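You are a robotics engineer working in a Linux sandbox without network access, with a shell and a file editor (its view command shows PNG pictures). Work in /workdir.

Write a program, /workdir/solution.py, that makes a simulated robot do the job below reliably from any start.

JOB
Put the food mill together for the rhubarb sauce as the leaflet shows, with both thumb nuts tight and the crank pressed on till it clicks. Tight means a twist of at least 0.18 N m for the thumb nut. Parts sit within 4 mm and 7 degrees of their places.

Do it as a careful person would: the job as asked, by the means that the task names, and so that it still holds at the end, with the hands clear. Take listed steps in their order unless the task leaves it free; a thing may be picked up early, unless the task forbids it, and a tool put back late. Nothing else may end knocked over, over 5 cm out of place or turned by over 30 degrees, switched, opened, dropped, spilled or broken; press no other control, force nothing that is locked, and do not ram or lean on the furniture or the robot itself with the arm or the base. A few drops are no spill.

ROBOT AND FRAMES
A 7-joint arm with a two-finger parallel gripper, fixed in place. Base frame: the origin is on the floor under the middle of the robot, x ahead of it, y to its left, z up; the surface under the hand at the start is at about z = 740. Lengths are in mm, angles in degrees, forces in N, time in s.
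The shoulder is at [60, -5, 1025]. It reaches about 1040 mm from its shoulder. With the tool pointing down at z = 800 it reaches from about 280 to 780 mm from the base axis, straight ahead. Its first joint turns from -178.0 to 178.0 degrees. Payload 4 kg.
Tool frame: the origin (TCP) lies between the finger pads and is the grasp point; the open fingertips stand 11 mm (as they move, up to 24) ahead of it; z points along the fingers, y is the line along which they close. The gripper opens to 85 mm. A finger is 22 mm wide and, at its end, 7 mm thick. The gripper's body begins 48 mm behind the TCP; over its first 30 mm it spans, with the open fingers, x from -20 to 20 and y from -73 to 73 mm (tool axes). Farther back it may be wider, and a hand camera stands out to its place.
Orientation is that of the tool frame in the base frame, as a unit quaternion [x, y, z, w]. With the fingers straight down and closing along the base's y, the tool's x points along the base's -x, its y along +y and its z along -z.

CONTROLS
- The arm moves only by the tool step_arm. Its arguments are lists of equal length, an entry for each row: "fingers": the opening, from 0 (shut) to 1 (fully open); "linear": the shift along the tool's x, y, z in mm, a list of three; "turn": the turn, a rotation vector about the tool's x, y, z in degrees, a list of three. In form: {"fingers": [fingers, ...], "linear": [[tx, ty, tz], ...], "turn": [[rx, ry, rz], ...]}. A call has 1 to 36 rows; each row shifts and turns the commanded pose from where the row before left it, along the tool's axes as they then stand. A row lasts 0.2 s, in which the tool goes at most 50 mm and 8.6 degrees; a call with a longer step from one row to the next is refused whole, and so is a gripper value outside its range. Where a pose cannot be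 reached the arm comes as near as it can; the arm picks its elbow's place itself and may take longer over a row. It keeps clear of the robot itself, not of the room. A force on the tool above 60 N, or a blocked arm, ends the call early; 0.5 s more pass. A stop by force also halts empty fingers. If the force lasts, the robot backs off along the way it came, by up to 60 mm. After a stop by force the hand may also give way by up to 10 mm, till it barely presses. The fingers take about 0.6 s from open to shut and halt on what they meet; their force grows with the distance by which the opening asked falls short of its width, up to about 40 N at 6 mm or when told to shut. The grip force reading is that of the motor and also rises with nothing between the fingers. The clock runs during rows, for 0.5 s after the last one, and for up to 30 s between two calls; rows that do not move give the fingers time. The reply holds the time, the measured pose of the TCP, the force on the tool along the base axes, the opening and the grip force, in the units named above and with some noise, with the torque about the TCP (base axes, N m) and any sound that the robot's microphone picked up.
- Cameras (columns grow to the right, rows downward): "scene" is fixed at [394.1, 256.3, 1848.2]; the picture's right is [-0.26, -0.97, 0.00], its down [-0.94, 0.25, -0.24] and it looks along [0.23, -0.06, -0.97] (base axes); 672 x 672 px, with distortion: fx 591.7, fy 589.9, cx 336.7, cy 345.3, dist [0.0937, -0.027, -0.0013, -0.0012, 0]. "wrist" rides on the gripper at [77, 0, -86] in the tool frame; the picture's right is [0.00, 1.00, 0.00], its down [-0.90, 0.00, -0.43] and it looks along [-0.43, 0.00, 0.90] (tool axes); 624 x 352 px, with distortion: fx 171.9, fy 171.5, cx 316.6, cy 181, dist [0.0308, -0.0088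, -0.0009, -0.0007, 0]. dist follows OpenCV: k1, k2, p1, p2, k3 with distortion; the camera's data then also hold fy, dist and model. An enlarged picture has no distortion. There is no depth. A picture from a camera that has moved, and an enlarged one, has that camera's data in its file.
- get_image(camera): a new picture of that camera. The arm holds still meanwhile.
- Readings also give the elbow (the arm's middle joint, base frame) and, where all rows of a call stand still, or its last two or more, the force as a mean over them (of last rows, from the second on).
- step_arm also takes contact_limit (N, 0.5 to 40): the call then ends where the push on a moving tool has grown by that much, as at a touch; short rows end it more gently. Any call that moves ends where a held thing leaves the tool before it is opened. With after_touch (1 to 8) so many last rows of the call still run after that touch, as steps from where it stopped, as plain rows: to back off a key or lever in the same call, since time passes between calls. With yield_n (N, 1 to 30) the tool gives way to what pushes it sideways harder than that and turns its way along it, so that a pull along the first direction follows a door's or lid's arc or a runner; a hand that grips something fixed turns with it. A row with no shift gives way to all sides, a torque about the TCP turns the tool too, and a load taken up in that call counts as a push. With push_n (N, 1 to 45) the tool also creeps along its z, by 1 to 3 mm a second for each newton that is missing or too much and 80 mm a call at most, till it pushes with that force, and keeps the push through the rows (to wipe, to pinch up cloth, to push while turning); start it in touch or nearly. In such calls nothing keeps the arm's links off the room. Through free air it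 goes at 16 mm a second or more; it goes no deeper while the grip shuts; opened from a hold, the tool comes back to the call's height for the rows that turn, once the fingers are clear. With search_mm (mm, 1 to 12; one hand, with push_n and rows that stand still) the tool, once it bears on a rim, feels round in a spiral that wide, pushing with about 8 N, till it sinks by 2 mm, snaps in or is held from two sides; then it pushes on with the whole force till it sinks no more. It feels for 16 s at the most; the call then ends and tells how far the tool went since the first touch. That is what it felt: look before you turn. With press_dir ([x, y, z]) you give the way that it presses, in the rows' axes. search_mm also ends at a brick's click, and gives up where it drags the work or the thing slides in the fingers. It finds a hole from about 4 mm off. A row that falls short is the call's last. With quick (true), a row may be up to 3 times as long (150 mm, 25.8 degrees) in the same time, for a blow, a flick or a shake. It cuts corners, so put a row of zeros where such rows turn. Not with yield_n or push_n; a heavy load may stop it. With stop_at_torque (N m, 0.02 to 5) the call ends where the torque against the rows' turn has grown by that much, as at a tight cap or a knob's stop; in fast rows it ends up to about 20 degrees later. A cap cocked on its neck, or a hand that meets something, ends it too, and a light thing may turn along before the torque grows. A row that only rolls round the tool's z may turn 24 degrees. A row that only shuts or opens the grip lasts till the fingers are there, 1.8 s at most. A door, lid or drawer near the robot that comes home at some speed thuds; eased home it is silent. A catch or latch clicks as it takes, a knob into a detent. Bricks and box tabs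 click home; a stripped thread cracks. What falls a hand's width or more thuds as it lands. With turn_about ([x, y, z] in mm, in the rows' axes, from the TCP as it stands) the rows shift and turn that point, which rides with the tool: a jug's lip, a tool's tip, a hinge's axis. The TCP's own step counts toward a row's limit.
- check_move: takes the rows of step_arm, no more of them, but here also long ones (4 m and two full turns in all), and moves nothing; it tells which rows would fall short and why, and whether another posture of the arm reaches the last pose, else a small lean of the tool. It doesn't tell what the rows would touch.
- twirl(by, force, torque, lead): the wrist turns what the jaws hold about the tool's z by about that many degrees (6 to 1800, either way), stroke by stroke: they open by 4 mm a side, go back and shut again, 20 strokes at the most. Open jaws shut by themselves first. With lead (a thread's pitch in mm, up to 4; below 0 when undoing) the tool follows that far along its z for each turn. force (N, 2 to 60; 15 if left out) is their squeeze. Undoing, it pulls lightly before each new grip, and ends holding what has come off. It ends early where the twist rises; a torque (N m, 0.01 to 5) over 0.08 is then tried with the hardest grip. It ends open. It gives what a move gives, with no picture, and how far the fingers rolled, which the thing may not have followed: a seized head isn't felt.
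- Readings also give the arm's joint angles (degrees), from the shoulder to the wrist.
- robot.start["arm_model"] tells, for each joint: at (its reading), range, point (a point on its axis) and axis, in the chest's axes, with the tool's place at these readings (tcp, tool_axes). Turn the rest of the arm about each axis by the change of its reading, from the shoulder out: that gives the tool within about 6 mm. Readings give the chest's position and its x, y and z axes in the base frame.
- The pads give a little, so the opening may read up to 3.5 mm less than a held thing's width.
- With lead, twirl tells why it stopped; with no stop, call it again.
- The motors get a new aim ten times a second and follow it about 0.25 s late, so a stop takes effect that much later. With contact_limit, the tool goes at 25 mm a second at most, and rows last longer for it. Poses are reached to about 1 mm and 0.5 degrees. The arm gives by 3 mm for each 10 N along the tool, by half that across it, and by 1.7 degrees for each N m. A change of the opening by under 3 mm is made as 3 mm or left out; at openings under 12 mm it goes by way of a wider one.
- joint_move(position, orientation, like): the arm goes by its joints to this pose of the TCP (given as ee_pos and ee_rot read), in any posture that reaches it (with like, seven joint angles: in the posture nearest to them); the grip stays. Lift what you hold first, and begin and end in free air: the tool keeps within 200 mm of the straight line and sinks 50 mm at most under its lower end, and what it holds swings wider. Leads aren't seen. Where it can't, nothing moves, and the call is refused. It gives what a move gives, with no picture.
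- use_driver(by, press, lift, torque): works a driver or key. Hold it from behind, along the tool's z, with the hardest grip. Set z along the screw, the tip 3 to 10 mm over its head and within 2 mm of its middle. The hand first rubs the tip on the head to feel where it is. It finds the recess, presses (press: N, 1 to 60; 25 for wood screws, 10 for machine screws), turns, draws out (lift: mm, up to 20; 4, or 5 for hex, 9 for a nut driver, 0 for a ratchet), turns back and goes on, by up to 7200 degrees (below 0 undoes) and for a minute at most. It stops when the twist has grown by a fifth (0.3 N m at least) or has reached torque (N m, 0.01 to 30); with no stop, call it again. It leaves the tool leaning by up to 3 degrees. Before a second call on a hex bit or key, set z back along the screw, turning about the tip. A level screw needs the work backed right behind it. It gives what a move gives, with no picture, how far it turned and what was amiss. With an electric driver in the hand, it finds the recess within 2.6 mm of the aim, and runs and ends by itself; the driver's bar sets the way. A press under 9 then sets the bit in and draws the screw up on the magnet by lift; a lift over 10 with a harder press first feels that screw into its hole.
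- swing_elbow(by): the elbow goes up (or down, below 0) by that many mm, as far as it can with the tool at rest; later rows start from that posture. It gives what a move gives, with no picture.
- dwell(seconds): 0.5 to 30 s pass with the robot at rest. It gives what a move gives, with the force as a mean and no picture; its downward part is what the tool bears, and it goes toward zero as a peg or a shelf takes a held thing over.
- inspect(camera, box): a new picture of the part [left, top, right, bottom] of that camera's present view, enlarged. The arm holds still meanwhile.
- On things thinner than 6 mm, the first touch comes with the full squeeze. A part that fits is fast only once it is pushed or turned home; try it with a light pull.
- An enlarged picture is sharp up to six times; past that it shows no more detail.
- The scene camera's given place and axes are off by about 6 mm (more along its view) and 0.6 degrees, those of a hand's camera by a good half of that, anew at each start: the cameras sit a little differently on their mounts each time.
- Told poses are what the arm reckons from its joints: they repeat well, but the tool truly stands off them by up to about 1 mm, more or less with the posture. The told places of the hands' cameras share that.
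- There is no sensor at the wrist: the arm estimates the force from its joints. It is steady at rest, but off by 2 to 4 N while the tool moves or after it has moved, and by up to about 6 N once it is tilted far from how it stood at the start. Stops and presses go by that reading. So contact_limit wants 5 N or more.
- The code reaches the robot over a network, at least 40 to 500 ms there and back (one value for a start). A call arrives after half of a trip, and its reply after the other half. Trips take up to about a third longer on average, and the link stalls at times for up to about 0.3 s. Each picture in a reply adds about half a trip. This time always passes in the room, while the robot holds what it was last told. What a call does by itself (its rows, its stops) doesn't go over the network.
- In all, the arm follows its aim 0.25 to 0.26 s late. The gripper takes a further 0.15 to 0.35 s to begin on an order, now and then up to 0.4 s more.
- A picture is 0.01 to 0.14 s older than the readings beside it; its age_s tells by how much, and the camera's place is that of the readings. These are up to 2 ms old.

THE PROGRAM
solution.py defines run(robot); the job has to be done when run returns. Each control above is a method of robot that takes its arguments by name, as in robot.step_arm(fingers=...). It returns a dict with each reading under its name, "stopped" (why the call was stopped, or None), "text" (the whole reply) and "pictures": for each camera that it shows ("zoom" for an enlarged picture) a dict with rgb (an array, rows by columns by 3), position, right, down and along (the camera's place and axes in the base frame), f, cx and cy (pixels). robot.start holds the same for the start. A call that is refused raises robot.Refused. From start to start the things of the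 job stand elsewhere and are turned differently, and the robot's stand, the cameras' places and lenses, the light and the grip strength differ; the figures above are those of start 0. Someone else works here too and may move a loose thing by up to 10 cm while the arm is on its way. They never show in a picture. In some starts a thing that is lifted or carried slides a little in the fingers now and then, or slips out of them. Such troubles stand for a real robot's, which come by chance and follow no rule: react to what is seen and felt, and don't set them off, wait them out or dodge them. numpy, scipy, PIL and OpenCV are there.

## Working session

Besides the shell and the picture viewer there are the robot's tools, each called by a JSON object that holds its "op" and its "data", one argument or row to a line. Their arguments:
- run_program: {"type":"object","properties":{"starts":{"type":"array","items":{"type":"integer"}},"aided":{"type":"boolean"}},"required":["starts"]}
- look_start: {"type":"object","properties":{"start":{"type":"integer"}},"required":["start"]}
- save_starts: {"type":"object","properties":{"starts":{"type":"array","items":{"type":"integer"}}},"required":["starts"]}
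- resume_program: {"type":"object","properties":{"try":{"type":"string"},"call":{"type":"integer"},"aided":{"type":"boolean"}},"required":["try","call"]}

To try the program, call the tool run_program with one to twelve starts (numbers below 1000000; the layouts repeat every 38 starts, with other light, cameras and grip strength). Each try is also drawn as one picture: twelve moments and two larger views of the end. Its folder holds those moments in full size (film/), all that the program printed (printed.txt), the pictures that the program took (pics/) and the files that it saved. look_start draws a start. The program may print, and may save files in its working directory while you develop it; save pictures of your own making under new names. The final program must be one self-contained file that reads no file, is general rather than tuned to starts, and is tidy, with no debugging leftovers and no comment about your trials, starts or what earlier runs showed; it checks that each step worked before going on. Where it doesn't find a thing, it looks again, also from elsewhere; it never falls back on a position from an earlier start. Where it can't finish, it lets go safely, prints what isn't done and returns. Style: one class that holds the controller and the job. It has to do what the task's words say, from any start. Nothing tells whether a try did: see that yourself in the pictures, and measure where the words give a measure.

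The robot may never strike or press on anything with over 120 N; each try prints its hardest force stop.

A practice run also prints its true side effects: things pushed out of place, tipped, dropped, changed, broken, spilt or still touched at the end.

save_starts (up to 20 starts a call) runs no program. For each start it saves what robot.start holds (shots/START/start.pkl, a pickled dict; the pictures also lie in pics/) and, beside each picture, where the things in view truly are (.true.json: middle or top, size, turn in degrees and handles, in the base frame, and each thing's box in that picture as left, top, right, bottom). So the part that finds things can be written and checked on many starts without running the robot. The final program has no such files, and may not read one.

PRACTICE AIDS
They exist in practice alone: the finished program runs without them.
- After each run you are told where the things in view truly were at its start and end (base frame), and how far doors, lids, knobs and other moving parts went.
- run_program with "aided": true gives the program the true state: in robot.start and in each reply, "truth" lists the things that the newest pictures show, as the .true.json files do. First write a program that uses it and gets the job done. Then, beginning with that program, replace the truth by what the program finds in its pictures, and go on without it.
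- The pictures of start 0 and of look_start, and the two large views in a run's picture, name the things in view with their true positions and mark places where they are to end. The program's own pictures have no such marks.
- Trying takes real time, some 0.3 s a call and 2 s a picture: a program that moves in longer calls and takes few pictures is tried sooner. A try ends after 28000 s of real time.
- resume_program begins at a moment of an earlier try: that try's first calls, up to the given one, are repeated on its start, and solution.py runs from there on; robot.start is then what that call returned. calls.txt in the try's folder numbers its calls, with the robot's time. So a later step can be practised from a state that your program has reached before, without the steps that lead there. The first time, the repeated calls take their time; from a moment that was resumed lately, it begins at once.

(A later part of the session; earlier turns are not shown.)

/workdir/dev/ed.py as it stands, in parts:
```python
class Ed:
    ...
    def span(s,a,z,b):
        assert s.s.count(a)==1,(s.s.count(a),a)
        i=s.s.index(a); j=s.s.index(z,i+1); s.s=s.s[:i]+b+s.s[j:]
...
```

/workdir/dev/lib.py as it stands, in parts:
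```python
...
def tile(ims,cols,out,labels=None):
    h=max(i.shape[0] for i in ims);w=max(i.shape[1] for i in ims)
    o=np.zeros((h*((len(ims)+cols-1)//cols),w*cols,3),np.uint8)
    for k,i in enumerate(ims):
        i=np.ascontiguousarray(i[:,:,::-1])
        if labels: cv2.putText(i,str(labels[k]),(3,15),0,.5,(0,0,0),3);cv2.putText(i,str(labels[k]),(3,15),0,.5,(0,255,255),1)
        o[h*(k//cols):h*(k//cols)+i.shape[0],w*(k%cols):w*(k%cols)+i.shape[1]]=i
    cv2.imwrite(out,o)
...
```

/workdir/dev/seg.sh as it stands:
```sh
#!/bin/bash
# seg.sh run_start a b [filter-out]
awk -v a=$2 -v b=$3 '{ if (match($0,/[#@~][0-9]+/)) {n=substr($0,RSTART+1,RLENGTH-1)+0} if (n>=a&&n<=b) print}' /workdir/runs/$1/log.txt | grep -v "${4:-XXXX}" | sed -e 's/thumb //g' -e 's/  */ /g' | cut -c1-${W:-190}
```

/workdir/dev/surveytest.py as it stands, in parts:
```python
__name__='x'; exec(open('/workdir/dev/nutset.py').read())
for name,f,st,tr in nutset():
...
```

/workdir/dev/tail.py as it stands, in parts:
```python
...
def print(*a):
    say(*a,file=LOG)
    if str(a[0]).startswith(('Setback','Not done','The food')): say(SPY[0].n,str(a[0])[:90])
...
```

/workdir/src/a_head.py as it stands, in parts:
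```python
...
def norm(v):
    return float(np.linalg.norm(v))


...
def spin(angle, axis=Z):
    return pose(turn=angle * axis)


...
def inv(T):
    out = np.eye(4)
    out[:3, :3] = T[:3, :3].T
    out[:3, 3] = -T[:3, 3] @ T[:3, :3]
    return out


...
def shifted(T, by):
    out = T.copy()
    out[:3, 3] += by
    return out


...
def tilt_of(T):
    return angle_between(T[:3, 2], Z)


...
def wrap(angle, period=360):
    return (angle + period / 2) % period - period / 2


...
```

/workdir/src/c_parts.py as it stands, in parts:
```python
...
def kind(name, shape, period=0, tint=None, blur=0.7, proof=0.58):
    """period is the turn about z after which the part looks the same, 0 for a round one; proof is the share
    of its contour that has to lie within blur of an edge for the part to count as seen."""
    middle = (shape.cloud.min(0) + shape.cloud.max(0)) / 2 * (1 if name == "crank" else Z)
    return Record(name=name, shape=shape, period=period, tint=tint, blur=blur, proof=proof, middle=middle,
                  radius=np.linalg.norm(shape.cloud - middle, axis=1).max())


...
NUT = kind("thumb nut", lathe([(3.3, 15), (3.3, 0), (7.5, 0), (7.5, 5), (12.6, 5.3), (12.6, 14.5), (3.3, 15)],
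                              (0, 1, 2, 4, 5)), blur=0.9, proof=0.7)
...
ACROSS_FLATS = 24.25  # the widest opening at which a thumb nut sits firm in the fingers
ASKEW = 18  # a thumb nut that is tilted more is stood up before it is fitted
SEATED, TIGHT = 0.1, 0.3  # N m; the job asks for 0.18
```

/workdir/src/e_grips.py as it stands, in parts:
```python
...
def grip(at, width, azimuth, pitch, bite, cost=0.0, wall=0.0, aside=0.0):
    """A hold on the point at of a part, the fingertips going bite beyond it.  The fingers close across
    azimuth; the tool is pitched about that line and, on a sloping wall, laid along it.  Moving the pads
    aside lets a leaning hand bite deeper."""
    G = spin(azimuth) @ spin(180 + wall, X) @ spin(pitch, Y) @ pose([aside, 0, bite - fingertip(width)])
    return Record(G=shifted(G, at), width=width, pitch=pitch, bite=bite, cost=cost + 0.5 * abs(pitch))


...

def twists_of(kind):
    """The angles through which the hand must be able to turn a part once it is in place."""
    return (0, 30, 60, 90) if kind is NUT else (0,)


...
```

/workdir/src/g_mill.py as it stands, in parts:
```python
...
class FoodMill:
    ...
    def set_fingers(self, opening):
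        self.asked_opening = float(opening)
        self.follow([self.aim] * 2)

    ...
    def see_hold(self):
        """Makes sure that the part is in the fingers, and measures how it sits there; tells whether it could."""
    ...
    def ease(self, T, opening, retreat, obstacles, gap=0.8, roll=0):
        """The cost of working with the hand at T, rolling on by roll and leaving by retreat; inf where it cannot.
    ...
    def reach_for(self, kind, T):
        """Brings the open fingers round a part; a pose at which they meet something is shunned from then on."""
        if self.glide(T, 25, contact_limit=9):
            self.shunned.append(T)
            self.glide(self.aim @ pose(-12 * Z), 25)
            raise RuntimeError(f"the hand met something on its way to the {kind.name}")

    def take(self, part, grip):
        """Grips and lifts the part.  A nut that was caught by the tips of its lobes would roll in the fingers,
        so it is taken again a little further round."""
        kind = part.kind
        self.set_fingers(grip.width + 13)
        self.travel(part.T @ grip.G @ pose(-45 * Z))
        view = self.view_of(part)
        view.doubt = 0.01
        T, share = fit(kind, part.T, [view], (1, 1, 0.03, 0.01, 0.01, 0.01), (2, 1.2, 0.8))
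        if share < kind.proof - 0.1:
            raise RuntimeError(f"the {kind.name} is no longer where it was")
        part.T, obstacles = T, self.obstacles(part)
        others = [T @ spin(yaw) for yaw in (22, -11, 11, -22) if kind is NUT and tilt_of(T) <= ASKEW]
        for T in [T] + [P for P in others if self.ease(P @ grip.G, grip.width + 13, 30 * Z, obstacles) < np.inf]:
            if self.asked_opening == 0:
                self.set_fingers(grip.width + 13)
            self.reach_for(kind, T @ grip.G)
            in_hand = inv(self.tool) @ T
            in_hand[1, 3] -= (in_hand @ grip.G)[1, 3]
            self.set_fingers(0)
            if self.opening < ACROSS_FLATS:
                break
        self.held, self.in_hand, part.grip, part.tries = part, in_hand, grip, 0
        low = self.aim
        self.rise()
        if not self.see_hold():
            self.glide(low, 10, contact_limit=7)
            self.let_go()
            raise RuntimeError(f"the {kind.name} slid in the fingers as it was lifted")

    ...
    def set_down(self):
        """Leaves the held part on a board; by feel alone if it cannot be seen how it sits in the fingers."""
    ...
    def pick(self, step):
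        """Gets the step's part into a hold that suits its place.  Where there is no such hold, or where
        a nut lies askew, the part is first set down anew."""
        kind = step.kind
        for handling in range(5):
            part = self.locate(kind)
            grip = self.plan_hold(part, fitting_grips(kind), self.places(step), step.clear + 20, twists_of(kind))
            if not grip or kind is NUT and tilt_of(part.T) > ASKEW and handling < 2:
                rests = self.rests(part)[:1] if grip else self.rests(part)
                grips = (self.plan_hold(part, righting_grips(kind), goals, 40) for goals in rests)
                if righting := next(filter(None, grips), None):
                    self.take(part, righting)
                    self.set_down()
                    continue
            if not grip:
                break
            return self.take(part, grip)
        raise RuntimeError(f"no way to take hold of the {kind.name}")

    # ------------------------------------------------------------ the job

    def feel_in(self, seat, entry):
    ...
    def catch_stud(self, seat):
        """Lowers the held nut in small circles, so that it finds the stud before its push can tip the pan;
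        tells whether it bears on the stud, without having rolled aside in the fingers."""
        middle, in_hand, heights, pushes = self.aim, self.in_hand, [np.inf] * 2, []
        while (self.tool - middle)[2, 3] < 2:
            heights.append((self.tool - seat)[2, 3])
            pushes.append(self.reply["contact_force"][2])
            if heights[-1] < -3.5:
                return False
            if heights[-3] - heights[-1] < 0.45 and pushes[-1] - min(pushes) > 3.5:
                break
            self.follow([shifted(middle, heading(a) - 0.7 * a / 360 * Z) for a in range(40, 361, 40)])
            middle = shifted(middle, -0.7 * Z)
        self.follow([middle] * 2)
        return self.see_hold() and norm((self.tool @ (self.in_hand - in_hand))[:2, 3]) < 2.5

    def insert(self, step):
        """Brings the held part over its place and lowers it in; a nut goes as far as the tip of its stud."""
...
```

```bash
cd /workdir && cat src/d_vision.py | sed -n 1,175p
```

```text
# ---------------------------------------------------------------- fitting shapes to pictures

def project(view, points):
    p = apply(inv(view.T), points)
    return view.f * p[..., :2] / np.maximum(p[..., 2:], 1.0) + view.centre


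def rays(view, pixels):
    xy = (np.asarray(pixels, float) - view.centre) / view.f
    return unit(np.concatenate([xy, np.ones_like(xy[..., :1])], -1)) @ view.T[:3, :3].T


def on_level(view, pixels, z):
    ray = rays(view, pixels)
    return view.T[:3, 3] + ray * (z - view.T[2, 3]) / np.minimum(ray[..., 2:], -1e-3)


def in_picture(view, pixels, margin=3):
    return ((pixels >= margin) & (pixels < np.array(view.rgb.shape[1::-1]) - margin - 1)).all(-1)


def pixel_size(view, point):
    return max(apply(inv(view.T), point)[2], 20.0) / view.f


def sample(image, pixels):
    return cv2.remap(image, pixels.astype(np.float32), None, cv2.INTER_LINEAR)


def edge_field(rgb, tint=None, blur=0.8):
    """For each pixel the edge's strength times the cosine and the sine of twice its direction."""
    layers = tint(rgb) if tint else np.log(rgb.astype(np.float32) + 25)
    layers = cv2.GaussianBlur(layers, (0, 0), blur)
    gx, gy = (np.atleast_3d(cv2.Scharr(layers, -1, *d, scale=1 / 32)) for d in ((1, 0), (0, 1)))
    field = np.dstack([(gx * gx - gy * gy).sum(2), (2 * gx * gy).sum(2)])
    return field / np.sqrt(np.linalg.norm(field, axis=2, keepdims=True) + 1e-12)


def edge_response(field, twice):
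    """The strength of the edges that run in the direction whose double angle is given."""
    size = np.hypot(field[..., 0], field[..., 1]) + 1e-9
    agreement = np.maximum((field[..., 0] * np.cos(twice) + field[..., 1] * np.sin(twice)) / size, 0)
    return size * agreement ** 3


def outline_in(view, shape, T, others=()):
    """The shape's visible contour: its points, their pixels and the normals in the picture."""
    points, tangents = contours(shape, T, view.T[:3, 3], others)
    pixels = project(view, apply(T, points))
    along = unit(project(view, apply(T, points + 0.1 * tangents)) - pixels)
    return points, pixels, along[:, ::-1] * [1, -1]


def match_edges(view, kind, T, reach):
    """Pairs the contour with edges up to reach away: points, normals of the edges' planes of sight,
    and for each point how well an edge right at it bears it out."""
    points, pixels, normals = outline_in(view, kind.shape, T, view.others)
    keep = in_picture(view, pixels)
    points, pixels, normals = points[keep], pixels[keep], normals[keep]
    if len(points) < 6:
        return np.zeros((0, 3)), np.zeros((0, 3)), np.zeros(0), np.zeros(0)
    if kind.tint not in view.fields:
        view.fields[kind.tint] = edge_field(view.rgb, kind.tint)
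    span = max(reach / pixel_size(view, apply(T, points.mean(0))), 1.6)
    step = 0.5 if span < 6 else 1.0
    offsets = np.arange(-np.ceil(span + 1), np.ceil(span + 1) + 0.01, step)
    along = normals[:, ::-1] * [1, -1]
    across = pixels[:, None] + offsets[:, None] * normals[:, None]
    field = sum(sample(view.fields[kind.tint], across + s * along[:, None]) for s in (-1.5, 0, 1.5)) / 3
    strength = edge_response(field, 2 * np.arctan2(normals[:, 1:], normals[:, :1]))
    left, middle, right = strength[:, :-2], strength[:, 1:-1], strength[:, 2:]
    peak = (middle >= left) & (middle > right)
    merit = peak * middle / (middle + 0.08) * np.exp(-1.5 * (offsets[1:-1] / span) ** 2)
    best = np.arange(len(points)), merit.argmax(1)
    bend = np.minimum(left[best] - 2 * middle[best] + right[best], -1e-6)
    offset = offsets[1:-1][best[1]] + step * np.clip((left[best] - right[best]) / (2 * bend), -0.5, 0.5)
    weight = peak[best] * middle[best] ** 2 / (middle[best] ** 2 + 0.022 ** 2)
    hit = pixels + offset[:, None] * normals
    planes = unit(np.cross(rays(view, hit), rays(view, hit + along)))
    return points, planes, weight, weight * np.exp(-(offset / span) ** 4)


def fit(kind, T, views, slack=(20,) * 6, reaches=(3, 2, 1.2, 0.8), prior=None, axes=None):
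    """Moves the pose T till the shape's contour lies on the views' edges.  slack tells how far it
    may stray from prior, along and about the frame axes.  Gives the pose and the share that fits."""
    prior = T if prior is None else prior
    axes = pose(apply(prior, kind.middle)) if axes is None else axes
    stiffness = 1 / np.square(np.r_[slack, np.repeat([v.doubt for v in views], 3)])
    state = np.zeros(len(stiffness))
    D = inv(axes) @ T @ inv(prior) @ axes
    state[:6] = np.r_[D[:3, 3], rotvec(D)]
    shifts = state[6:].reshape(-1, 3)
    for reach in reaches:
        pairs = [match_edges(v, kind, shifted(T, s), reach) for v, s in zip(views, shifts)]
        for width in (reach, 0.6 * reach, 0.4 * reach, 0.4 * reach):
            A, b = np.diag(stiffness), -stiffness * state
            for i, (points, planes, weight, _) in enumerate(pairs):
                points = apply(T, points)
                error = ((points + shifts[i] - views[i].T[:3, 3]) * planes).sum(1)
                J = np.zeros((len(points), len(state)))
                J[:, :3] = planes @ axes[:3, :3]
                J[:, 3:6] = np.radians(np.cross(points - apply(axes, state[:3]), planes) @ axes[:3, :3])
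                J[:, 6 + 3 * i:9 + 3 * i] = planes
                w = weight / (1 + (error / width) ** 2) ** 2 / 0.4 ** 2
                A += J.T @ (J * w[:, None])
                b -= J.T @ (w * error)
            state += np.linalg.solve(A, b)
            T = axes @ pose(state[:3], state[3:6]) @ inv(axes) @ prior
    support = np.concatenate([match_edges(v, kind, shifted(T, s), kind.blur)[3] for v, s in zip(views, shifts)])
    return T, float(support.sum() / max(len(support), 25))


def best_fit(fits):
    return max(fits, key=lambda pair: pair[1])


def distinct(kind, fits, count, apart=(3, 10)):
    """The best of the (pose, share) pairs, leaving out those that repeat a better one."""
    kept = []
    for T, share in sorted(fits, key=lambda pair: -pair[1]):
        if len(kept) < count and all(max(np.divide(mismatch(kind, T, other), apart)) > 1 for other, _ in kept):
            kept.append((T, share))
    return kept


def mismatch(kind, A, B):
    """The distance and the angle between two poses of a part, its symmetry allowed for."""
    D = inv(B) @ A
    tilt = min(tilt_of(D), 180 - tilt_of(D)) if kind is LEG or kind is SPRING else tilt_of(D)
    twist = wrap(bearing(with_axis(D, Z)[:3, 0]), kind.period) if kind.period else 0
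    return norm(apply(D, kind.middle) - kind.middle), float(np.hypot(tilt, twist))


def shrunk(view, image, scale):
    """A smaller copy of the view with this image, and maps of its edges in twelve directions."""
    image = cv2.resize(image, None, fx=scale, fy=scale, interpolation=cv2.INTER_AREA)
    field = edge_field(image, np.float32 if image.ndim == 2 else None)
    maps = (edge_response(field, np.float32(np.pi * k / 6)) for k in range(12))
    maps = [cv2.GaussianBlur(cv2.dilate(np.uint8(255 * m / (m + 0.05)), np.ones((3, 3))), (0, 0), 0.9) for m in maps]
    return Record(T=view.T, f=view.f * scale, centre=(view.centre + 0.5) * scale - 0.5, rgb=image, maps=np.array(maps))


def stencil(view, kind, T, count):
    """Up to count points of the contour: where they are, their pixels and the edge map that each belongs in."""
    points, pixels, normals = (a[::len(a) // count + 1] for a in outline_in(view, kind.shape, T))
    return apply(T, points), pixels, np.round(np.arctan2(normals[:, 1], normals[:, 0]) * 12 / np.pi).astype(int) % 12


def slide(kind, view, poses, n):
    """Slides the contour in each pose by up to n pixels over the edge maps; gives the best (pose, score) of each."""
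    windows = sliding_window_view(np.pad(view.maps, ((0, 0), (n, n), (n, n))), (2 * n + 1,) * 2, (1, 2))
    trials = []
    for T in poses:
        _, pixels, bins = stencil(view, kind, T, 160)
        keep = in_picture(view, pixels, 0)
        u, v = np.round(pixels[keep]).astype(int).T
        score = windows[bins[keep], v, u].sum(0, dtype=np.uint16)
        row, column = np.unravel_index(score.argmax(), score.shape)
        point = apply(T, kind.middle)
        middle = on_level(view, project(view, point) + [column - n, row - n], point[2])
        trials.append((shifted(T, middle - point), score.max() / 255 / (len(pixels) + 8)))
    return trials


def recognise(kind, view, point, turns, window):
    """Tries the part in each of the turns within window of the point; gives the best (pose, share) pairs."""
    grain = 0.35 + kind.radius / 110
    small = shrunk(view, kind.tint(view.rgb) if kind.tint else view.rgb, pixel_size(view, point) / grain)
    trials = slide(kind, small, [shifted(turn @ pose(-kind.middle), point) for turn in turns], int(window / grain))
    slack = (5, 5, 2) + ((8, 8, 8) if max(map(tilt_of, turns)) > 1 else (0.3, 0.3, 8))
    best = sorted(trials, key=lambda pair: -pair[1])[:80]
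    return distinct(kind, [fit(kind, T, [view], slack) for T, _ in distinct(kind, best, 10)], 5)
```

```bash
cd /workdir && python - <<'E'
exec(open('dev/lib.py').read())
ims=[];lab=[]
for s,n in ((88,499),(88,658),(93,693),(94,686),(89,717),(92,735)):
    fs=sorted(glob.glob(f'runs/026_start{s}/v/*_hold_nut0.jpg')); i=[k for k,f in enumerate(fs) if f'{n:04d}_' in f][0]
    for f in fs[i-1:i+1]:
        im=cv2.imread(f)[:,:,::-1]; h,w=im.shape[:2]; im=im[:,w//2-160:w//2+160]; ims.append(im); lab.append(f'{s} {f.split("/")[-1][:4]}')
tile(ims,4,'t.png',lab)
E
W=150 dev/seg.sh 026_start93 678 704 " swing \| set_fingers "
```

```text
@681 mill bridge share 0.90 at [537.3 207.9 885.3] tilt 0.0 yaw -82.3 moved [0.9 0.1] err [-0.7 0.9 -0.7] ttilt 0 tyaw 98
@682 hold nut share 0.89 at [528. 281.7 925.3] tilt 0.1 yaw -82.5 moved [0.3 0. ] err [1. 1.7 0.3] ttilt 0 tyaw 91
 in hand vs plan [ 0.24 -0.01 -1.27 0.05 -0.03 -0.15] pitch -10 bite 6 lean 10
 #683 insert t1145 p[529.7,281.6,938.1] F[0.4,-0.6,-1.6] w25.4 g41.5 q[28,44,-1,61,-3,84,-21]
 #684 insert t1146 p[530.1,281.6,926.7] F[0.9,-0.4,-1.2] w25.4 g41.7 q[28,45,-1,62,-3,82,-21] cont=8
 #685 catch_stud t1149 p[531.3,281.6,926.2] F[0.7,-0.8,-2.3] w25.4 g41.8 q[28,45,-1,62,-3,82,-21]
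 #686 catch_stud t1151 p[531.2,281.2,925.7] F[0.4,-0.7,-2.7] w25.4 g42.3 q[28,45,-1,62,-3,82,-21]
 #687 catch_stud t1154 p[530.7,281.3,923.7] F[0.1,1.7,-0.8] w23.8 g41.7 q[28,45,-1,63,-3,82,-21]
 #688 catch_stud t1156 p[530.6,281.8,923.7] F[0.8,-2.0,-2.7] w23.8 g41.9 q[28,45,-1,62,-3,82,-21]
 #689 catch_stud t1158 p[530.9,281.5,923.4] F[0.5,0.0,-2.1] w23.8 g41.5 q[28,45,-1,62,-3,82,-21]
 #690 catch_stud t1161 p[530.3,281.8,923.2] F[-1.6,-1.0,-0.4] w23.8 g41.7 q[28,45,-1,62,-3,82,-21]
 #691 catch_stud t1163 p[530.7,281.4,923.2] F[-1.8,-0.1,2.0] w23.8 g42.1 q[28,45,-1,62,-3,82,-21]
 #692 catch_stud t1164 p[529.6,281.6,923.2] F[-0.6,-1.2,1.7] w23.8 g41.4 q[28,45,-1,62,-3,82,-21]
@693 hold nut share 0.74 at [526.2 281.1 899.5] tilt 0.1 yaw -82.4 moved [4.9 0. ] err [-4.8 0.1 -3.5] ttilt 0 tyaw 75
 in hand vs plan [ 0.24 -0.01 3.64 0.05 -0.02 -0.15] pitch -10 bite 6 lean 10
 #694 twist t1168 p[527.6,277.7,923.4] F[-0.3,-0.3,2.0] w23.8 g41.3 q[35,36,18,81,-22,64,-94]
 #696 twist t1172 p[529.9,281.3,921.2] F[-0.1,-0.9,-3.1] w36.7 g0.0 q[28,45,-2,63,-3,81,-21]
 #697 rise t1173 p[529.5,280.9,954.0] F[-0.2,0.5,-1.8] w36.7 g0.1 q[28,44,-2,60,-3,86,-21]
@703 measure nut share 0.87 at [528.7 282.4 903.5] tilt 0.9 yaw -83.4 moved [1.9 0.9] err [-0.3 1.4 0.5] ttilt 0 tyaw -15
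```

View /workdir/t.png

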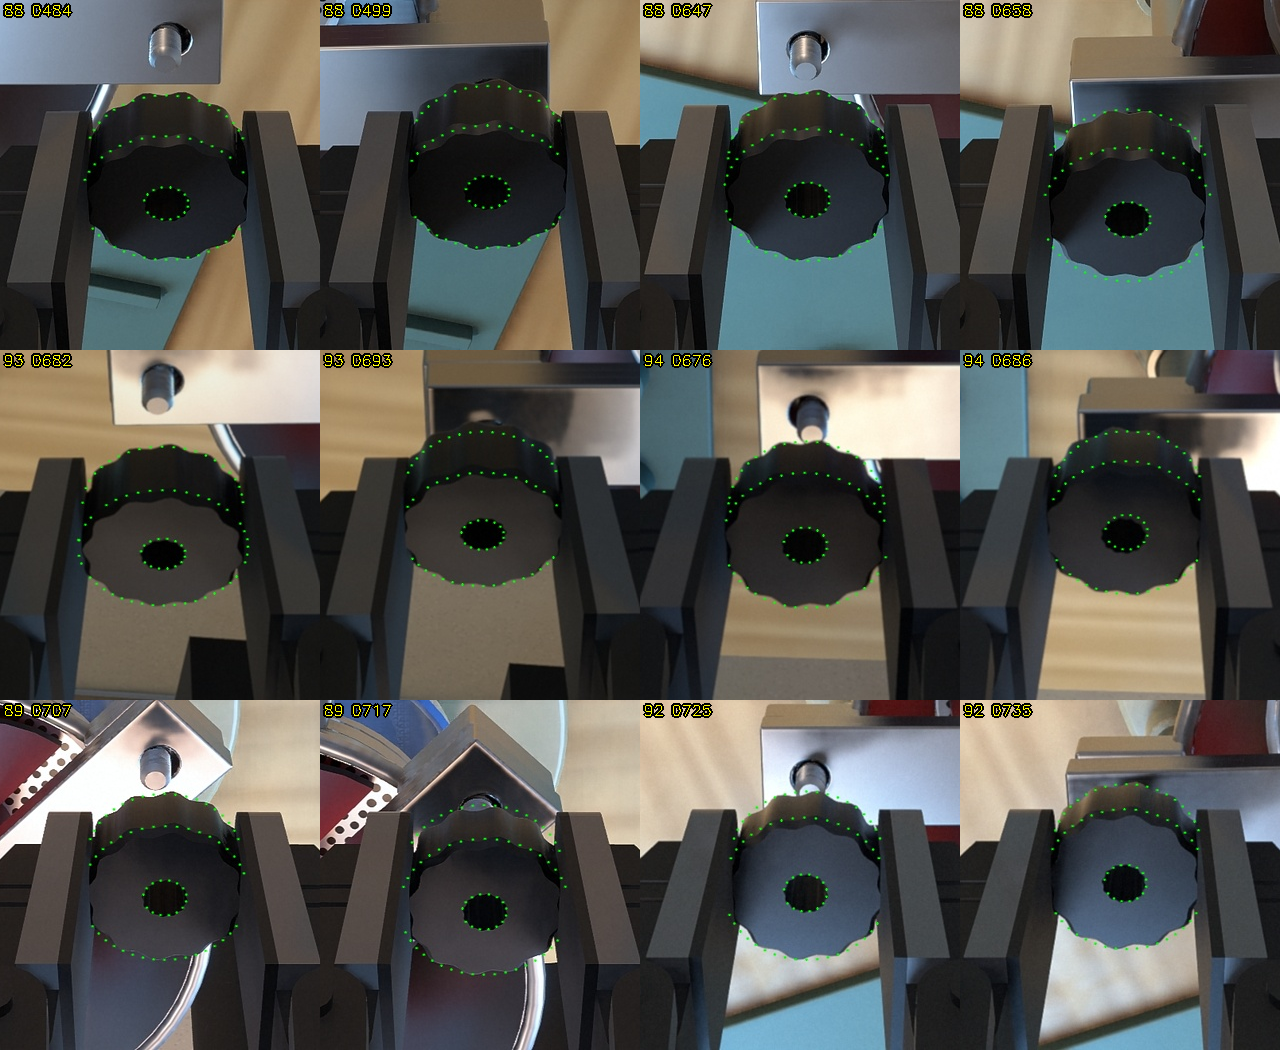

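```bash
cd /workdir && python - <<'E'
import re,glob
for f in sorted(glob.glob('runs/02[56]_start*/log.txt')):
    L=open(f).read().split('\n')
    for i,l in enumerate(L):
        if ' pre thumb nut' in l:
            j=i
            while 'swing' not in L[j]: j-=1
            k=i
            while not (' twist ' in L[k] or 'set_down' in L[k] or 'Setback' in L[k]): k+=1
            ws=lambda a,b,n:[m[1] for x in L[a:b] if n in x and (m:=re.search(r' w(\S+) g',x)) and float(m[1])<30]
            if 'set_down' in L[k]: continue
            print(f[5:8]+f[14:16],l.split()[0],'tilt',re.search(r' tilt (\S+)',l)[1],'grips',*ws(j,i,'set_f'),'| rise',*ws(i,k,'rise'),'| ins',*ws(i,k,'insert')[-1:],'| helix',*ws(i,k,'catch')[-1:],L[k][:7] if 'Set' in L[k] else '')
E
```

```text
02576 @481 tilt 0.0 grips 24.8 25.2 23.6 | rise 23.6 | ins 23.6 | helix 23.6 
02576 @704 tilt 0.0 grips 24.8 25.2 23.6 | rise 23.6 | ins 23.6 | helix 23.6 
02577 @457 tilt 0.0 grips 23.7 | rise 23.7 | ins 23.7 | helix 23.7 Setback
02577 @651 tilt 0.0 grips 24.8 25.3 23.7 | rise 23.7 | ins 23.7 | helix 23.7 
02578 @502 tilt 0.0 grips 25.2 24.8 25.6 23.9 | rise 23.9 | ins 23.9 | helix 23.7 
02578 @664 tilt 0.0 grips 25.2 24.4 25.6 24.4 24.8 | rise 24.8 | ins 24.4 | helix 23.9 
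02579 @469 tilt 0.0 grips 25.7 24.0 | rise 24.0 | ins 24.0 | helix 23.6 
02580 @450 tilt 0.0 grips 25.2 25.2 23.7 | rise 23.7 | ins 23.7 | helix 23.7 
02580 @602 tilt 0.0 grips 24.8 25.2 24.1 | rise 24.1 | ins 24.1 | helix 24.1 
02581 @457 tilt 0.0 grips 23.9 | rise 23.9 | ins 23.9 | helix 23.7 
02581 @612 tilt 47.2 grips 24.4 | rise 24.4 | ins 24.4 | helix 23.9 Setback
02581 @739 tilt 89.0 grips 23.7 | rise 23.7 | ins 23.7 | helix 23.7 Setback
02581 @846 tilt 38.7 grips 23.9 | rise 23.9 | ins 23.7 | helix 23.7 
02582 @467 tilt 0.0 grips 23.5 | rise 23.5 | ins 23.5 | helix 23.5 
02582 @621 tilt 0.0 grips 24.0 | rise 24.0 | ins 24.0 | helix 23.5 
02583 @554 tilt 0.0 grips 24.4 25.6 24.4 25.2 25.6 | rise 25.6 | ins 25.6 | helix 25.6 
02583 @705 tilt 0.0 grips 25.6 23.7 | rise 23.7 | ins 23.7 | helix 23.7 
02584 @556 tilt 16.3 grips 25.7 | rise 25.7 | ins 25.1 | helix 23.9 
02584 @715 tilt 0.0 grips 23.9 | rise 23.9 | ins 23.6 | helix 23.6 
02586 @477 tilt 0.0 grips 24.0 | rise 24.0 | ins 24.0 | helix 23.7 Setback
02586 @707 tilt 0.0 grips 25.3 24.3 25.6 24.3 24.3 | rise 24.3 | ins 24.3 | helix 23.7 
02587 @465 tilt 0.0 grips 25.1 24.8 23.9 | rise 23.9 | ins 23.9 | helix 23.6 
02587 @621 tilt 14.8 grips 25.7 23.9 | rise 23.6 | ins 23.6 | helix 23.6 
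02656 @585 tilt 0.0 grips 25.2 24.8 25.6 24.0 | rise 24.0 | ins 24.0 | helix 24.0 
02656 @743 tilt 0.0 grips 23.6 | rise 23.6 | ins 23.6 | helix 23.6 
02679 @478 tilt 0.0 grips 25.2 24.8 25.7 23.6 | rise 23.6 | ins 23.6 | helix 23.6 
02679 @628 tilt 17.1 grips 24.5 25.2 23.6 | rise 23.6 | ins 23.6 | helix 23.6 
02688 @473 tilt 0.0 grips 24.5 24.5 | rise 24.5 | ins 24.5 | helix 23.4 
02688 @638 tilt 0.0 grips 24.5 25.2 25.2 24.5 25.2 | rise 25.2 | ins 25.2 | helix 24.5 
02689 @521 tilt 0.0 grips 25.3 24.8 25.5 | rise 25.5 | ins 25.5 | helix 25.5 
02689 @698 tilt 0.0 grips 24.8 25.3 25.5 23.9 | rise 23.9 | ins 23.7 | helix 23.9 
02689 @854 tilt 0.0 grips 24.4 25.5 24.4 25.5 25.3 | rise 25.3 | ins 25.3 | helix 24.8 Setback
02689 @923 tilt 0.0 grips 23.7 | rise 23.7 | ins 23.7 | helix 23.7 
02690 @516 tilt 0.0 grips 24.8 25.2 25.6 23.6 | rise 23.6 | ins 23.6 | helix 23.6 
02690 @664 tilt 0.0 grips 24.0 | rise 23.6 | ins 23.6 | helix 23.6 
02691 @618 tilt 0.0 grips 25.7 24.0 | rise 24.0 | ins 24.0 | helix 24.0 Setback
02691 @810 tilt 0.0 grips 24.7 25.2 24.0 | rise 24.0 | ins 24.0 | helix 24.0 
02692 @552 tilt 0.0 grips 24.5 25.1 23.9 | rise 23.9 | ins 23.9 | helix 23.6 
02692 @714 tilt 14.7 grips 25.7 23.6 | rise 23.6 | ins 23.6 | helix 23.6 
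02693 @509 tilt 0.0 grips 25.7 | rise 25.7 | ins 25.7 | helix 25.7 
02693 @669 tilt 0.0 grips 24.6 25.7 25.4 25.4 | rise 25.4 | ins 25.4 | helix 23.8 
02694 @519 tilt 0.0 grips 24.8 25.2 23.7 | rise 23.7 | ins 23.7 | helix 23.7 
02694 @663 tilt 0.0 grips 25.2 | rise 25.2 | ins 25.2 | helix 24.1 
02695 @486 tilt 0.0 grips 25.5 24.8 | rise 24.8 | ins 24.8 | helix 24.0 
02695 @645 tilt 0.0 grips 25.2 25.2 23.5 | rise 14.0 | ins | helix Setback
02695 @718 tilt 0.0 grips 25.5 24.0 | rise 24.0 | ins 24.0 | helix 24.0 
```

```bash
cd /workdir && python - <<'E'
import sys; sys.path.insert(0,'/workdir/dev'); from ed import Ed
with Ed('src/g_mill.py') as e:
    e('''    def take(self, part, grip):
        """Grips and lifts the part.  A nut that was caught by the tips of its lobes would roll in the fingers,
        so it is taken again a little further round."""
''','''    def close_on(self, part, grip):
        """Shuts the fingers on the part; gives its pose in them.  A nut that is caught by its corners would roll,
        so it is taken again where, by the openings felt so far, its flats must be."""
        yaws, felt, obstacles = [0], {}, self.obstacles(part)
        if part.kind is NUT and tilt_of(part.T) <= ASKEW:
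            yaws += [yaw for yaw in sorted(range(-33, 34, 2), key=abs)
                     if self.ease(part.T @ spin(yaw) @ grip.G, grip.width + 13, 30 * Z, obstacles) < np.inf]
        for _ in yaws[:5]:
            if felt:
                self.set_fingers(grip.width + 13)
            yaw = min(yaws, key=lambda flats: sum((nut_width(a - flats) - width) ** 2 for a, width in felt.items()))
            yaws.remove(yaw)
            self.reach_for(part.kind, part.T @ spin(yaw) @ grip.G)
            in_hand = inv(self.tool) @ part.T @ spin(yaw)
            self.set_fingers(0)
            felt[yaw] = self.opening
            if self.opening < ACROSS_FLATS:
                break
        return shifted(in_hand, -(in_hand @ grip.G)[1, 3] * Y)

    def take(self, part, grip):
        """Grips and lifts the part, after a last look at it."""
''')
    e.span('''        part.T, obstacles = T, self.obstacles(part)
        others''','''        low = self.aim''','''        part.T, part.grip, part.tries = T, grip, 0
        self.in_hand, self.held = self.close_on(part, grip), part
''')
    e('''            if heights[-3] - heights[-1] < 0.45 and pushes[-1] - min(pushes) > 3.5:''',
      '''            if (heights[-3] - heights[-1] < 0.45 or heights[-1] < -2) and pushes[-1] - min(pushes) > 3.5:''')
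    e('without having rolled aside in the fingers','without having slid in the fingers')
    e('''norm((self.tool @ (self.in_hand - in_hand))[:2, 3]) < 2.5''','''norm((self.in_hand - in_hand)[:3, 3]) < NUT_SLIDE''')
    e('''        if not self.see_hold():
            self.set_down()
            raise RuntimeError(f"the {kind.name} slid in the fingers on its way")''','''        if not self.see_hold() or kind is NUT and abs((self.in_hand @ grip.G)[2, 3]) > NUT_SLIDE:
            self.set_down()
            raise RuntimeError(f"the {kind.name} slid in the fingers on its way")''')
    e('''or where
        a nut lies askew, the part is first set down anew."""''','''or where
        a nut lies askew or cannot be had by its flats, the part is first set down anew."""''')
    e('''            return self.take(part, grip)
''','''            self.take(part, grip)
            if kind is not NUT or self.opening < ACROSS_FLATS or handling > 1:
                return
            self.set_down()
''')
with Ed('src/c_parts.py') as e:
    e('''ASKEW = 18''','''NUT_SLIDE = 2.3  # a thumb nut that seems to have slid further in the fingers may miss its stud
ASKEW = 18''')
with Ed('src/e_grips.py') as e:
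    e('''def twists_of(kind):''','''def nut_width(yaw):
    """The opening at which the fingers meet a thumb nut that is turned so far from its flats."""
    return 25.7 * np.cos(np.radians(22.5 - abs(wrap(yaw, 45))))


def twists_of(kind):''')
E
cat dev/ed.py; grep -n "def take" -A24 src/g_mill.py; python - <<'E'
exec(open('/workdir/dev/lib.py').read())
data=[[24.8,25.2,23.6],[25.2,24.8,25.6,23.9],[25.2,24.4,25.6,24.4,24.8],[25.7,24.0],[25.2,25.2,23.7],[24.4,25.6,24.4,25.2,25.6],[25.3,24.3,25.6,24.3,24.3],[25.1,24.8,23.9],[24.5,25.2,23.6],[24.5,25.2,25.2,24.5,25.2],[24.8,25.3,25.5,23.9],[24.4,25.5,24.4,25.5,25.3],[24.8,25.2,25.6,23.6],[24.6,25.7,25.4,25.4]]
for per in (30,36,45,60):
  for D in (25.4,25.5,25.6,25.7):
    tot=0
    for d in data:
        f=lambda y: D-(D-D*np.cos(np.radians(22.5*(1-abs(wrap(y,per))/(per/2)))))
        tot+=min(sum((f(a-p)-w)**2 for a,w in zip((0,22,-11,11,-22),d)) for p in np.arange(-30,30,.5))
    print(per,D,round(tot,2),end='; ')
E
```

```text
class Ed:
    def __init__(s,p): s.p='/workdir/'+p; s.s=open(s.p).read()
    def __enter__(s): return s
    def __call__(s,a,b):
        assert s.s.count(a)==1,(s.s.count(a),a)
        s.s=s.s.replace(a,b)
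    def span(s,a,z,b):
        assert s.s.count(a)==1,(s.s.count(a),a)
        i=s.s.index(a); j=s.s.index(z,i+1); s.s=s.s[:i]+b+s.s[j:]
    def __exit__(s,e,*a):
        if e is None: open(s.p,'w').write(s.s)
594:    def take(self, part, grip):
595-        """Grips and lifts the part, after a last look at it."""
596-        kind = part.kind
597-        self.set_fingers(grip.width + 13)
598-        self.travel(part.T @ grip.G @ pose(-45 * Z))
599-        view = self.view_of(part)
600-        view.doubt = 0.01
601-        T, share = fit(kind, part.T, [view], (1, 1, 0.03, 0.01, 0.01, 0.01), (2, 1.2, 0.8))
602-        if share < kind.proof - 0.1:
603-            raise RuntimeError(f"the {kind.name} is no longer where it was")
604-        part.T, part.grip, part.tries = T, grip, 0
605-        self.in_hand, self.held = self.close_on(part, grip), part
606-        low = self.aim
607-        self.rise()
608-        if not self.see_hold():
609-            self.glide(low, 10, contact_limit=7)
610-            self.let_go()
611-            raise RuntimeError(f"the {kind.name} slid in the fingers as it was lifted")
612-
613-    def release(self):
614-        part = self.held
615-        if not part.fitted:
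616-            part.T = self.tool @ self.in_hand
617-        self.set_fingers(part.grip.width + 12)
618-        self.held = None
30 25.4 11.59; 30 25.5 11.5; 30 25.6 12.18; 30 25.7 13.61; 36 25.4 6.4; 36 25.5 5.71; 36 25.6 5.93; 36 25.7 7.08; 45 25.4 2.64; 45 25.5 1.76; 45 25.6 1.84; 45 25.7 2.87; 60 25.4 6.24; 60 25.5 5.15; 60 25.6 4.81; 60 25.7 5.21; 
```

```bash
cd /workdir && sed -i 's/return 25.7 \* np.cos/return 25.55 * np.cos/' src/e_grips.py && python - <<'E'
import re,glob
for f in sorted(glob.glob('runs/02[056]_start*/log.txt')):
    L=open(f).read().split('\n')
    for i,l in enumerate(L):
        m=re.match(r'@(\d+) hold thumb nut share (\S+) at \[(.*?)\] tilt (\S+) .* moved \[(.*?)\] +err \[(.*?)\] ttilt (\S+)',l)
        if not m or 'in hand' not in L[i+1]: continue
        ih=re.search(r'\[(.*?)\] (.*)',L[i+1]); z=float(ih[1].split()[2])
        if 'catch_stud' not in L[i-1] and abs(z)>1.6: print(f[5:16],m[1],L[i-1].split()[1],'share',m[2],'tilt',m[4],'z',z,'err',' '.join(m[6].split()),ih[2])
exec(open('/workdir/dev/lib.py').read())
rng=np.random.default_rng(0); import collections; C=collections.Counter()
for _ in range(2000):
    p=rng.uniform(0,45); off=rng.uniform(0,.4); yaws=[0]+sorted(range(-33,34,2),key=abs); felt={}
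    for k in range(5):
        yaw=min(yaws,key=lambda flats: sum((nut_width(a - flats) - width) ** 2 for a, width in felt.items())); yaws.remove(yaw)
        w=np.round((nut_width(yaw-p+rng.normal(0,.5))-off)/.4)*.4+off; felt[yaw]=w
        if w<ACROSS_FLATS: break
    C[k+1 if w<ACROSS_FLATS else 0]+=1
print(C)
E
```

```text
020_start56 677 rise share 0.84 tilt 0.0 z 1.63 err 0.4 -0.9 -0.7 pitch 0 bite 6 lean 0
020_start57 663 mill share 0.84 tilt 0.1 z -1.89 err -1.1 0.6 1.7 pitch -30 bite 4 lean 30
025_start81 684 swing share 0.71 tilt 0.1 z 2.02 err 0.1 0.2 -0.7 pitch -40 bite 6 lean 40
025_start81 711 swing share 0.72 tilt 89.9 z 1.62 err -0. 0.1 -1.4 pitch -40 bite 6 lean 50
025_start81 764 truth share 0.88 tilt 0.1 z 4.17 err -0.4 -0.4 -3. pitch 40 bite 2 lean 40
025_start81 782 mill share 0.89 tilt 0.2 z 4.2 err 0. -0.4 -2.9 pitch 40 bite 2 lean 40
025_start83 565 mill share 0.86 tilt 0.1 z 1.9 err -0.1 0.1 -0.9 pitch 0 bite 6 lean 0
025_start83 714 mill share 0.88 tilt 0.1 z -2.19 err -0.7 0. -0.7 pitch 0 bite 6 lean 0
025_start84 724 mill share 0.86 tilt 0.1 z -3.22 err 0.6 0.1 0.2 pitch 5 bite 6 lean 5
025_start86 522 mill share 0.86 tilt 0.1 z -7.04 err 0.8 1.3 1.2 pitch 20 bite 6 lean 20
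026_start89 856 rise share 0.88 tilt 0.0 z 2.46 err -0.4 1.3 -1.5 pitch 0 bite 6 lean 0
026_start89 865 mill share 0.92 tilt 0.1 z 2.74 err -1.7 0.4 -1.8 pitch 0 bite 6 lean 0
026_start89 893 mill share 0.37 tilt 0.2 z 2.74 err -2.4 4.5 -1.7 pitch 0 bite 6 lean 0
026_start89 899 swing share 0.33 tilt 0.1 z 2.74 err 0. 4.5 -2. pitch 0 bite 6 lean 0
026_start91 663 mill share 0.82 tilt 0.1 z 2.18 err -0.2 -0.8 -1.4 pitch 0 bite 6 lean 0
Counter({2: 856, 3: 754, 1: 348, 4: 42})
```

```bash
cd /workdir && python - <<'E'
import sys; sys.path.insert(0,'/workdir/dev'); from ed import Ed
with Ed('src/g_mill.py') as e:
    e(''' and norm((self.in_hand - in_hand)[:3, 3]) < NUT_SLIDE''','')
    e('''middle, in_hand, heights, pushes = self.aim, self.in_hand, [np.inf] * 2, []''','''middle, heights, pushes = self.aim, [np.inf] * 2, []''')
    e(''' or kind is NUT and abs((self.in_hand @ grip.G)[2, 3]) > NUT_SLIDE''','')
    e('''tells whether it could."""''','''tells whether it could.
        Of a nut that has slid, one view does not show which way it went."""''')
    e('''        if share > 0.45:
            part.T, self.in_hand = T, inv(self.tool) @ T
        return share > 0.45
''','''        if share < 0.45 or kind is NUT and abs((inv(self.tool) @ T @ part.grip.G)[2, 3]) > 2.5:
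            return False
        part.T, self.in_hand = T, inv(self.tool) @ T
        return True
''')
with Ed('src/c_parts.py') as e:
    e('''NUT_SLIDE = 2.3  # a thumb nut that seems to have slid further in the fingers may miss its stud
''','')
E
W=175 dev/seg.sh 026_start93 805 830 ; echo; W=175 dev/seg.sh 026_start95 862 885; echo;  W=175 dev/seg.sh 026_start93 408 445 " swing "
```

```text
@806 measure crank share 0.77 at [ 639. -215. 759.] tilt 72.8 yaw -161.2 moved [3.1 1.7] err [ 1. 1. -1.] ttilt 75 tyaw -161
 #807 set_fingers t1410 p[578.5,-194.7,873.9] F[1.4,-1.8,-2.9] w33.9 g0.1 q[-20,42,1,78,-1,60,-44]
 #808 swing t1414 p[606.7,-187.0,839.9] F[0.2,0.2,-4.0] w33.9 g0.0 q[-3,43,0,95,50,41,-103]
 #809 swing t1415 p[606.8,-186.7,812.5] F[0.6,-1.9,-2.3] w33.9 g0.0 q[-2,46,2,96,52,38,-106]
 #812 reach_for t1419 p[614.3,-209.8,774.2] F[2.9,-1.3,-2.6] w33.9 g0.0 q[-4,51,3,94,55,34,-108] cont=9
 #813 set_fingers t1420 p[614.6,-209.8,775.0] F[2.1,0.1,-1.9] w21.4 g41.4 q[-4,50,3,94,55,34,-108]
@813 pre crank share 0.80 at [ 638.7 -214.9 759. ] tilt 72.8 yaw -161.2 moved [0.4 0. ] err [ 0.7 1.1 -1. ] ttilt 75 tyaw -161
 #814 rise t1422 p[614.5,-209.4,806.6] F[0.4,-1.5,-3.8] w21.4 g0.0 q[-5,47,1,94,52,37,-104]
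@815 hold crank share 0.22 at [ 639. -213.5 793.7] tilt 80.5 yaw -159.4 moved [2.5 7.8] err [ 4. 33.5 31.7] ttilt 94 tyaw -169
 in hand vs plan [ 0.2 -0.01 -0.81 0.04 0.12 -0.04] pitch -40 bite 7 lean 33
 #816 take t1423 p[614.5,-209.4,806.7] F[0.1,-1.5,-4.1] w0.0 g32.7 q[-5,47,1,94,52,37,-104] cont=7 stopped in row 1: the held thing left the tool; the commanded pose is 
 #817 set_fingers t1424 p[614.5,-209.5,806.7] F[0.1,-1.4,-4.2] w33.9 g0.1 q[-5,47,1,94,52,37,-104]
 #818 rise t1426 p[614.0,-209.9,845.9] F[1.6,-0.6,-3.1] w33.9 g0.0 q[-6,43,0,93,49,41,-99]
Setback: the crank slid in the fingers as it was lifted
 #819 rise t1428 p[614.2,-210.0,878.9] F[0.7,-1.7,-4.2] w33.9 g0.1 q[-7,40,-2,91,47,45,-95]
== begin 11 crank call 819 rt 1516 cpu 79
 #820 swing t1430 p[614.6,19.2,953.9] F[0.2,0.5,-3.3] w33.9 g0.1 q[12,34,-1,80,24,64,-119]
 #821 swing t1432 p[494.7,275.0,1046.4] F[0.7,-1.6,-1.6] w33.9 g0.1 q[33,29,1,68,0,83,-143]
 ~823 truth new mill crank [636.0, -248.0, 752.0] 177.0 81
 #825 swing t1437 p[579.4,277.2,1046.4] F[-0.7,-0.7,-1.8] w33.9 g0.0 q[28,41,1,47,0,92,-94]
@828 measure bridge share 0.74 at [538.9 209.8 885.2] tilt 0.0 yaw 97.7 moved [0.6 0.1] err [-0.1 1.8 -0.8] ttilt 0 tyaw 98
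@828 measure paddle share 0.91 at [538.3 210.4 877.3] tilt 0.0 yaw 104.6 moved [0.6 0. ] err [0.3 1.4 0.3] ttilt 0 tyaw -75
 #829 swing t1442 p[665.6,71.4,978.7] F[1.1,0.3,-2.6] w33.9 g0.0 q[7,45,2,52,-1,83,-72]
 #830 swing t1444 p[663.4,-154.8,908.9] F[2.3,-1.2,-0.5] w33.9 g0.2 q[-13,49,2,56,-2,75,-50]

 #864 reach_for t1571 p[667.6,-195.0,776.2] F[-0.6,0.9,0.2] w34.0 g0.1 q[-5,72,-1,40,30,84,62] cont=9
 #865 set_fingers t1573 p[667.8,-194.7,775.7] F[-0.9,1.6,0.8] w21.5 g30.7 q[-5,72,-1,40,30,84,62]
@865 pre crank share 0.73 at [ 682.3 -215.3 756.4] tilt 72.1 yaw 155.1 moved [1.1 0. ] err [-0.7 -1.3 0.4] ttilt 73 tyaw 155
 #866 rise t1574 p[667.6,-194.7,808.7] F[-1.0,0.3,-1.7] w21.5 g32.0 q[-4,70,-1,39,30,87,64]
@867 hold crank share 0.74 at [ 682. -213.9 790.1] tilt 71.8 yaw 155.4 moved [1.5 0.6] err [-0. 0.1 1.1] ttilt 73 tyaw 155
 in hand vs plan [ 0.35 0.01 -1.92 -0.04 0.47 -0.48] pitch 40 bite 7 lean 32
 #868 swing t1577 p[667.5,-194.4,890.0] F[-1.0,0.0,-1.6] w21.5 g31.7 q[-4,65,0,34,29,95,69]
 #869 swing t1578 p[667.3,-194.6,889.5] F[-0.9,0.1,-1.5] w21.5 g32.0 q[-4,65,0,34,30,95,69]
 #870 swing t1584 p[691.1,173.6,914.5] F[-0.9,0.4,0.8] w21.5 g31.8 q[34,61,10,40,26,88,-14]
 #871 swing t1585 p[690.8,174.6,913.6] F[-2.7,-0.7,-0.8] w21.5 g31.6 q[31,61,0,40,34,89,-17]
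 #872 swing t1591 p[499.4,505.7,939.3] F[-1.7,-0.6,0.9] w21.5 g31.3 q[69,58,10,46,31,81,-100]
 #873 swing t1592 p[499.0,506.3,939.6] F[-1.3,0.1,0.7] w21.5 g31.6 q[67,58,3,46,37,83,-102]
 #874 swing t1594 p[499.4,506.2,816.0] F[-2.1,-0.3,0.6] w21.5 g31.7 q[67,65,3,53,39,71,-112]
 #875 swing t1595 p[499.3,506.1,816.1] F[-2.3,-0.1,0.3] w21.5 g31.2 q[67,65,3,53,39,72,-112]
@877 hold crank share 0.23 at [500.8 479.9 796.7] tilt 5.9 yaw 60.0 moved [3.3 5.8] err [-15.2 5.9 -4.3] ttilt 52 tyaw 76
 in hand vs plan [ 0.35 0.01 -1.92 -0.04 0.47 -0.48] pitch 40 bite 7 lean 39
 #878 set_down t1601 p[499.7,506.0,781.1] F[-1.6,-0.3,2.3] w21.5 g31.8 q[67,68,3,53,39,69,-114] cont=7
 #879 set_fingers t1603 p[499.7,506.0,781.0] F[-1.6,-0.4,2.6] w33.2 g0.1 q[67,68,3,53,39,69,-114]
 #880 rise t1604 p[499.4,505.8,821.7] F[-2.3,-0.1,0.2] w33.2 g0.0 q[67,65,3,53,39,72,-112]
 #881 swing t1607 p[498.8,545.9,882.4] F[-1.5,0.2,0.0] w33.2 g0.1 q[51,66,-2,24,2,89,-94]
 ~883 truth new mill crank [509.0, 476.0, 760.0] 73.0 81
 #884 swing t1612 p[476.4,501.9,886.0] F[-1.2,1.3,1.8] w33.2 g0.1 q[52,44,2,73,-1,48,-137]

@411 measure bridge share 0.86 at [688.6 -94.1 759.2] tilt 3.5 yaw 89.8 moved [0.4 3.1] err [0.6 1.9 0.2] ttilt 0 tyaw -90
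 #412 set_fingers t658 p[609.4,-96.2,921.1] F[0.4,-0.7,-2.0] w34.7 g0.1 q[-10,39,1,73,-1,68,-43]
 #416 reach_for t670 p[687.1,-95.1,781.1] F[-0.7,-0.1,-0.2] w34.7 g0.0 q[-10,56,-2,66,2,54,98] cont=9
 #417 set_fingers t671 p[687.3,-95.0,781.4] F[-0.7,-0.1,0.2] w21.8 g41.9 q[-10,56,-2,66,2,54,98]
@417 pre bridge share 0.97 at [688.4 -94.6 759.2] tilt 3.5 yaw 89.8 moved [0.6 0. ] err [0.4 1.4 0.2] ttilt 0 tyaw -90
 #418 rise t673 p[686.9,-94.7,813.8] F[-1.0,-0.3,-2.3] w21.8 g41.8 q[-10,54,-2,65,2,58,98]
@419 hold bridge share 0.85 at [688.3 -94.2 790.8] tilt 3.5 yaw 89.8 moved [1.1 0.2] err [ 0.3 0.8 -1.2] ttilt 0 tyaw -90
 in hand vs plan [ 0.48 -0.04 0.86 0.11 -0.29 -0. ] pitch 0 bite 1.8 lean 4
Setback: stopped in row 5: the held thing left the tool; the commanded pose is now the measured one
 #421 rise t676 p[684.6,-55.4,873.7] F[0.5,-0.4,-0.9] w0.0 g33.2 q[-4,49,4,63,-4,65,78]
 ~429 truth new mill bridge [695.0, -76.0, 759.0] -118.0 0
@443 survey stand 0.84 [538 209] t0; leaflet 0.92 [773 80] t1; board 0.87 [569 -94] t0; board 0.79 [546 489] t0; bridge 0.88 [695 -75] t0; crank 1.14 [ 640 -216] t73; nut 1.26
== begin 8 bridge call 443 rt 663 cpu 62
```

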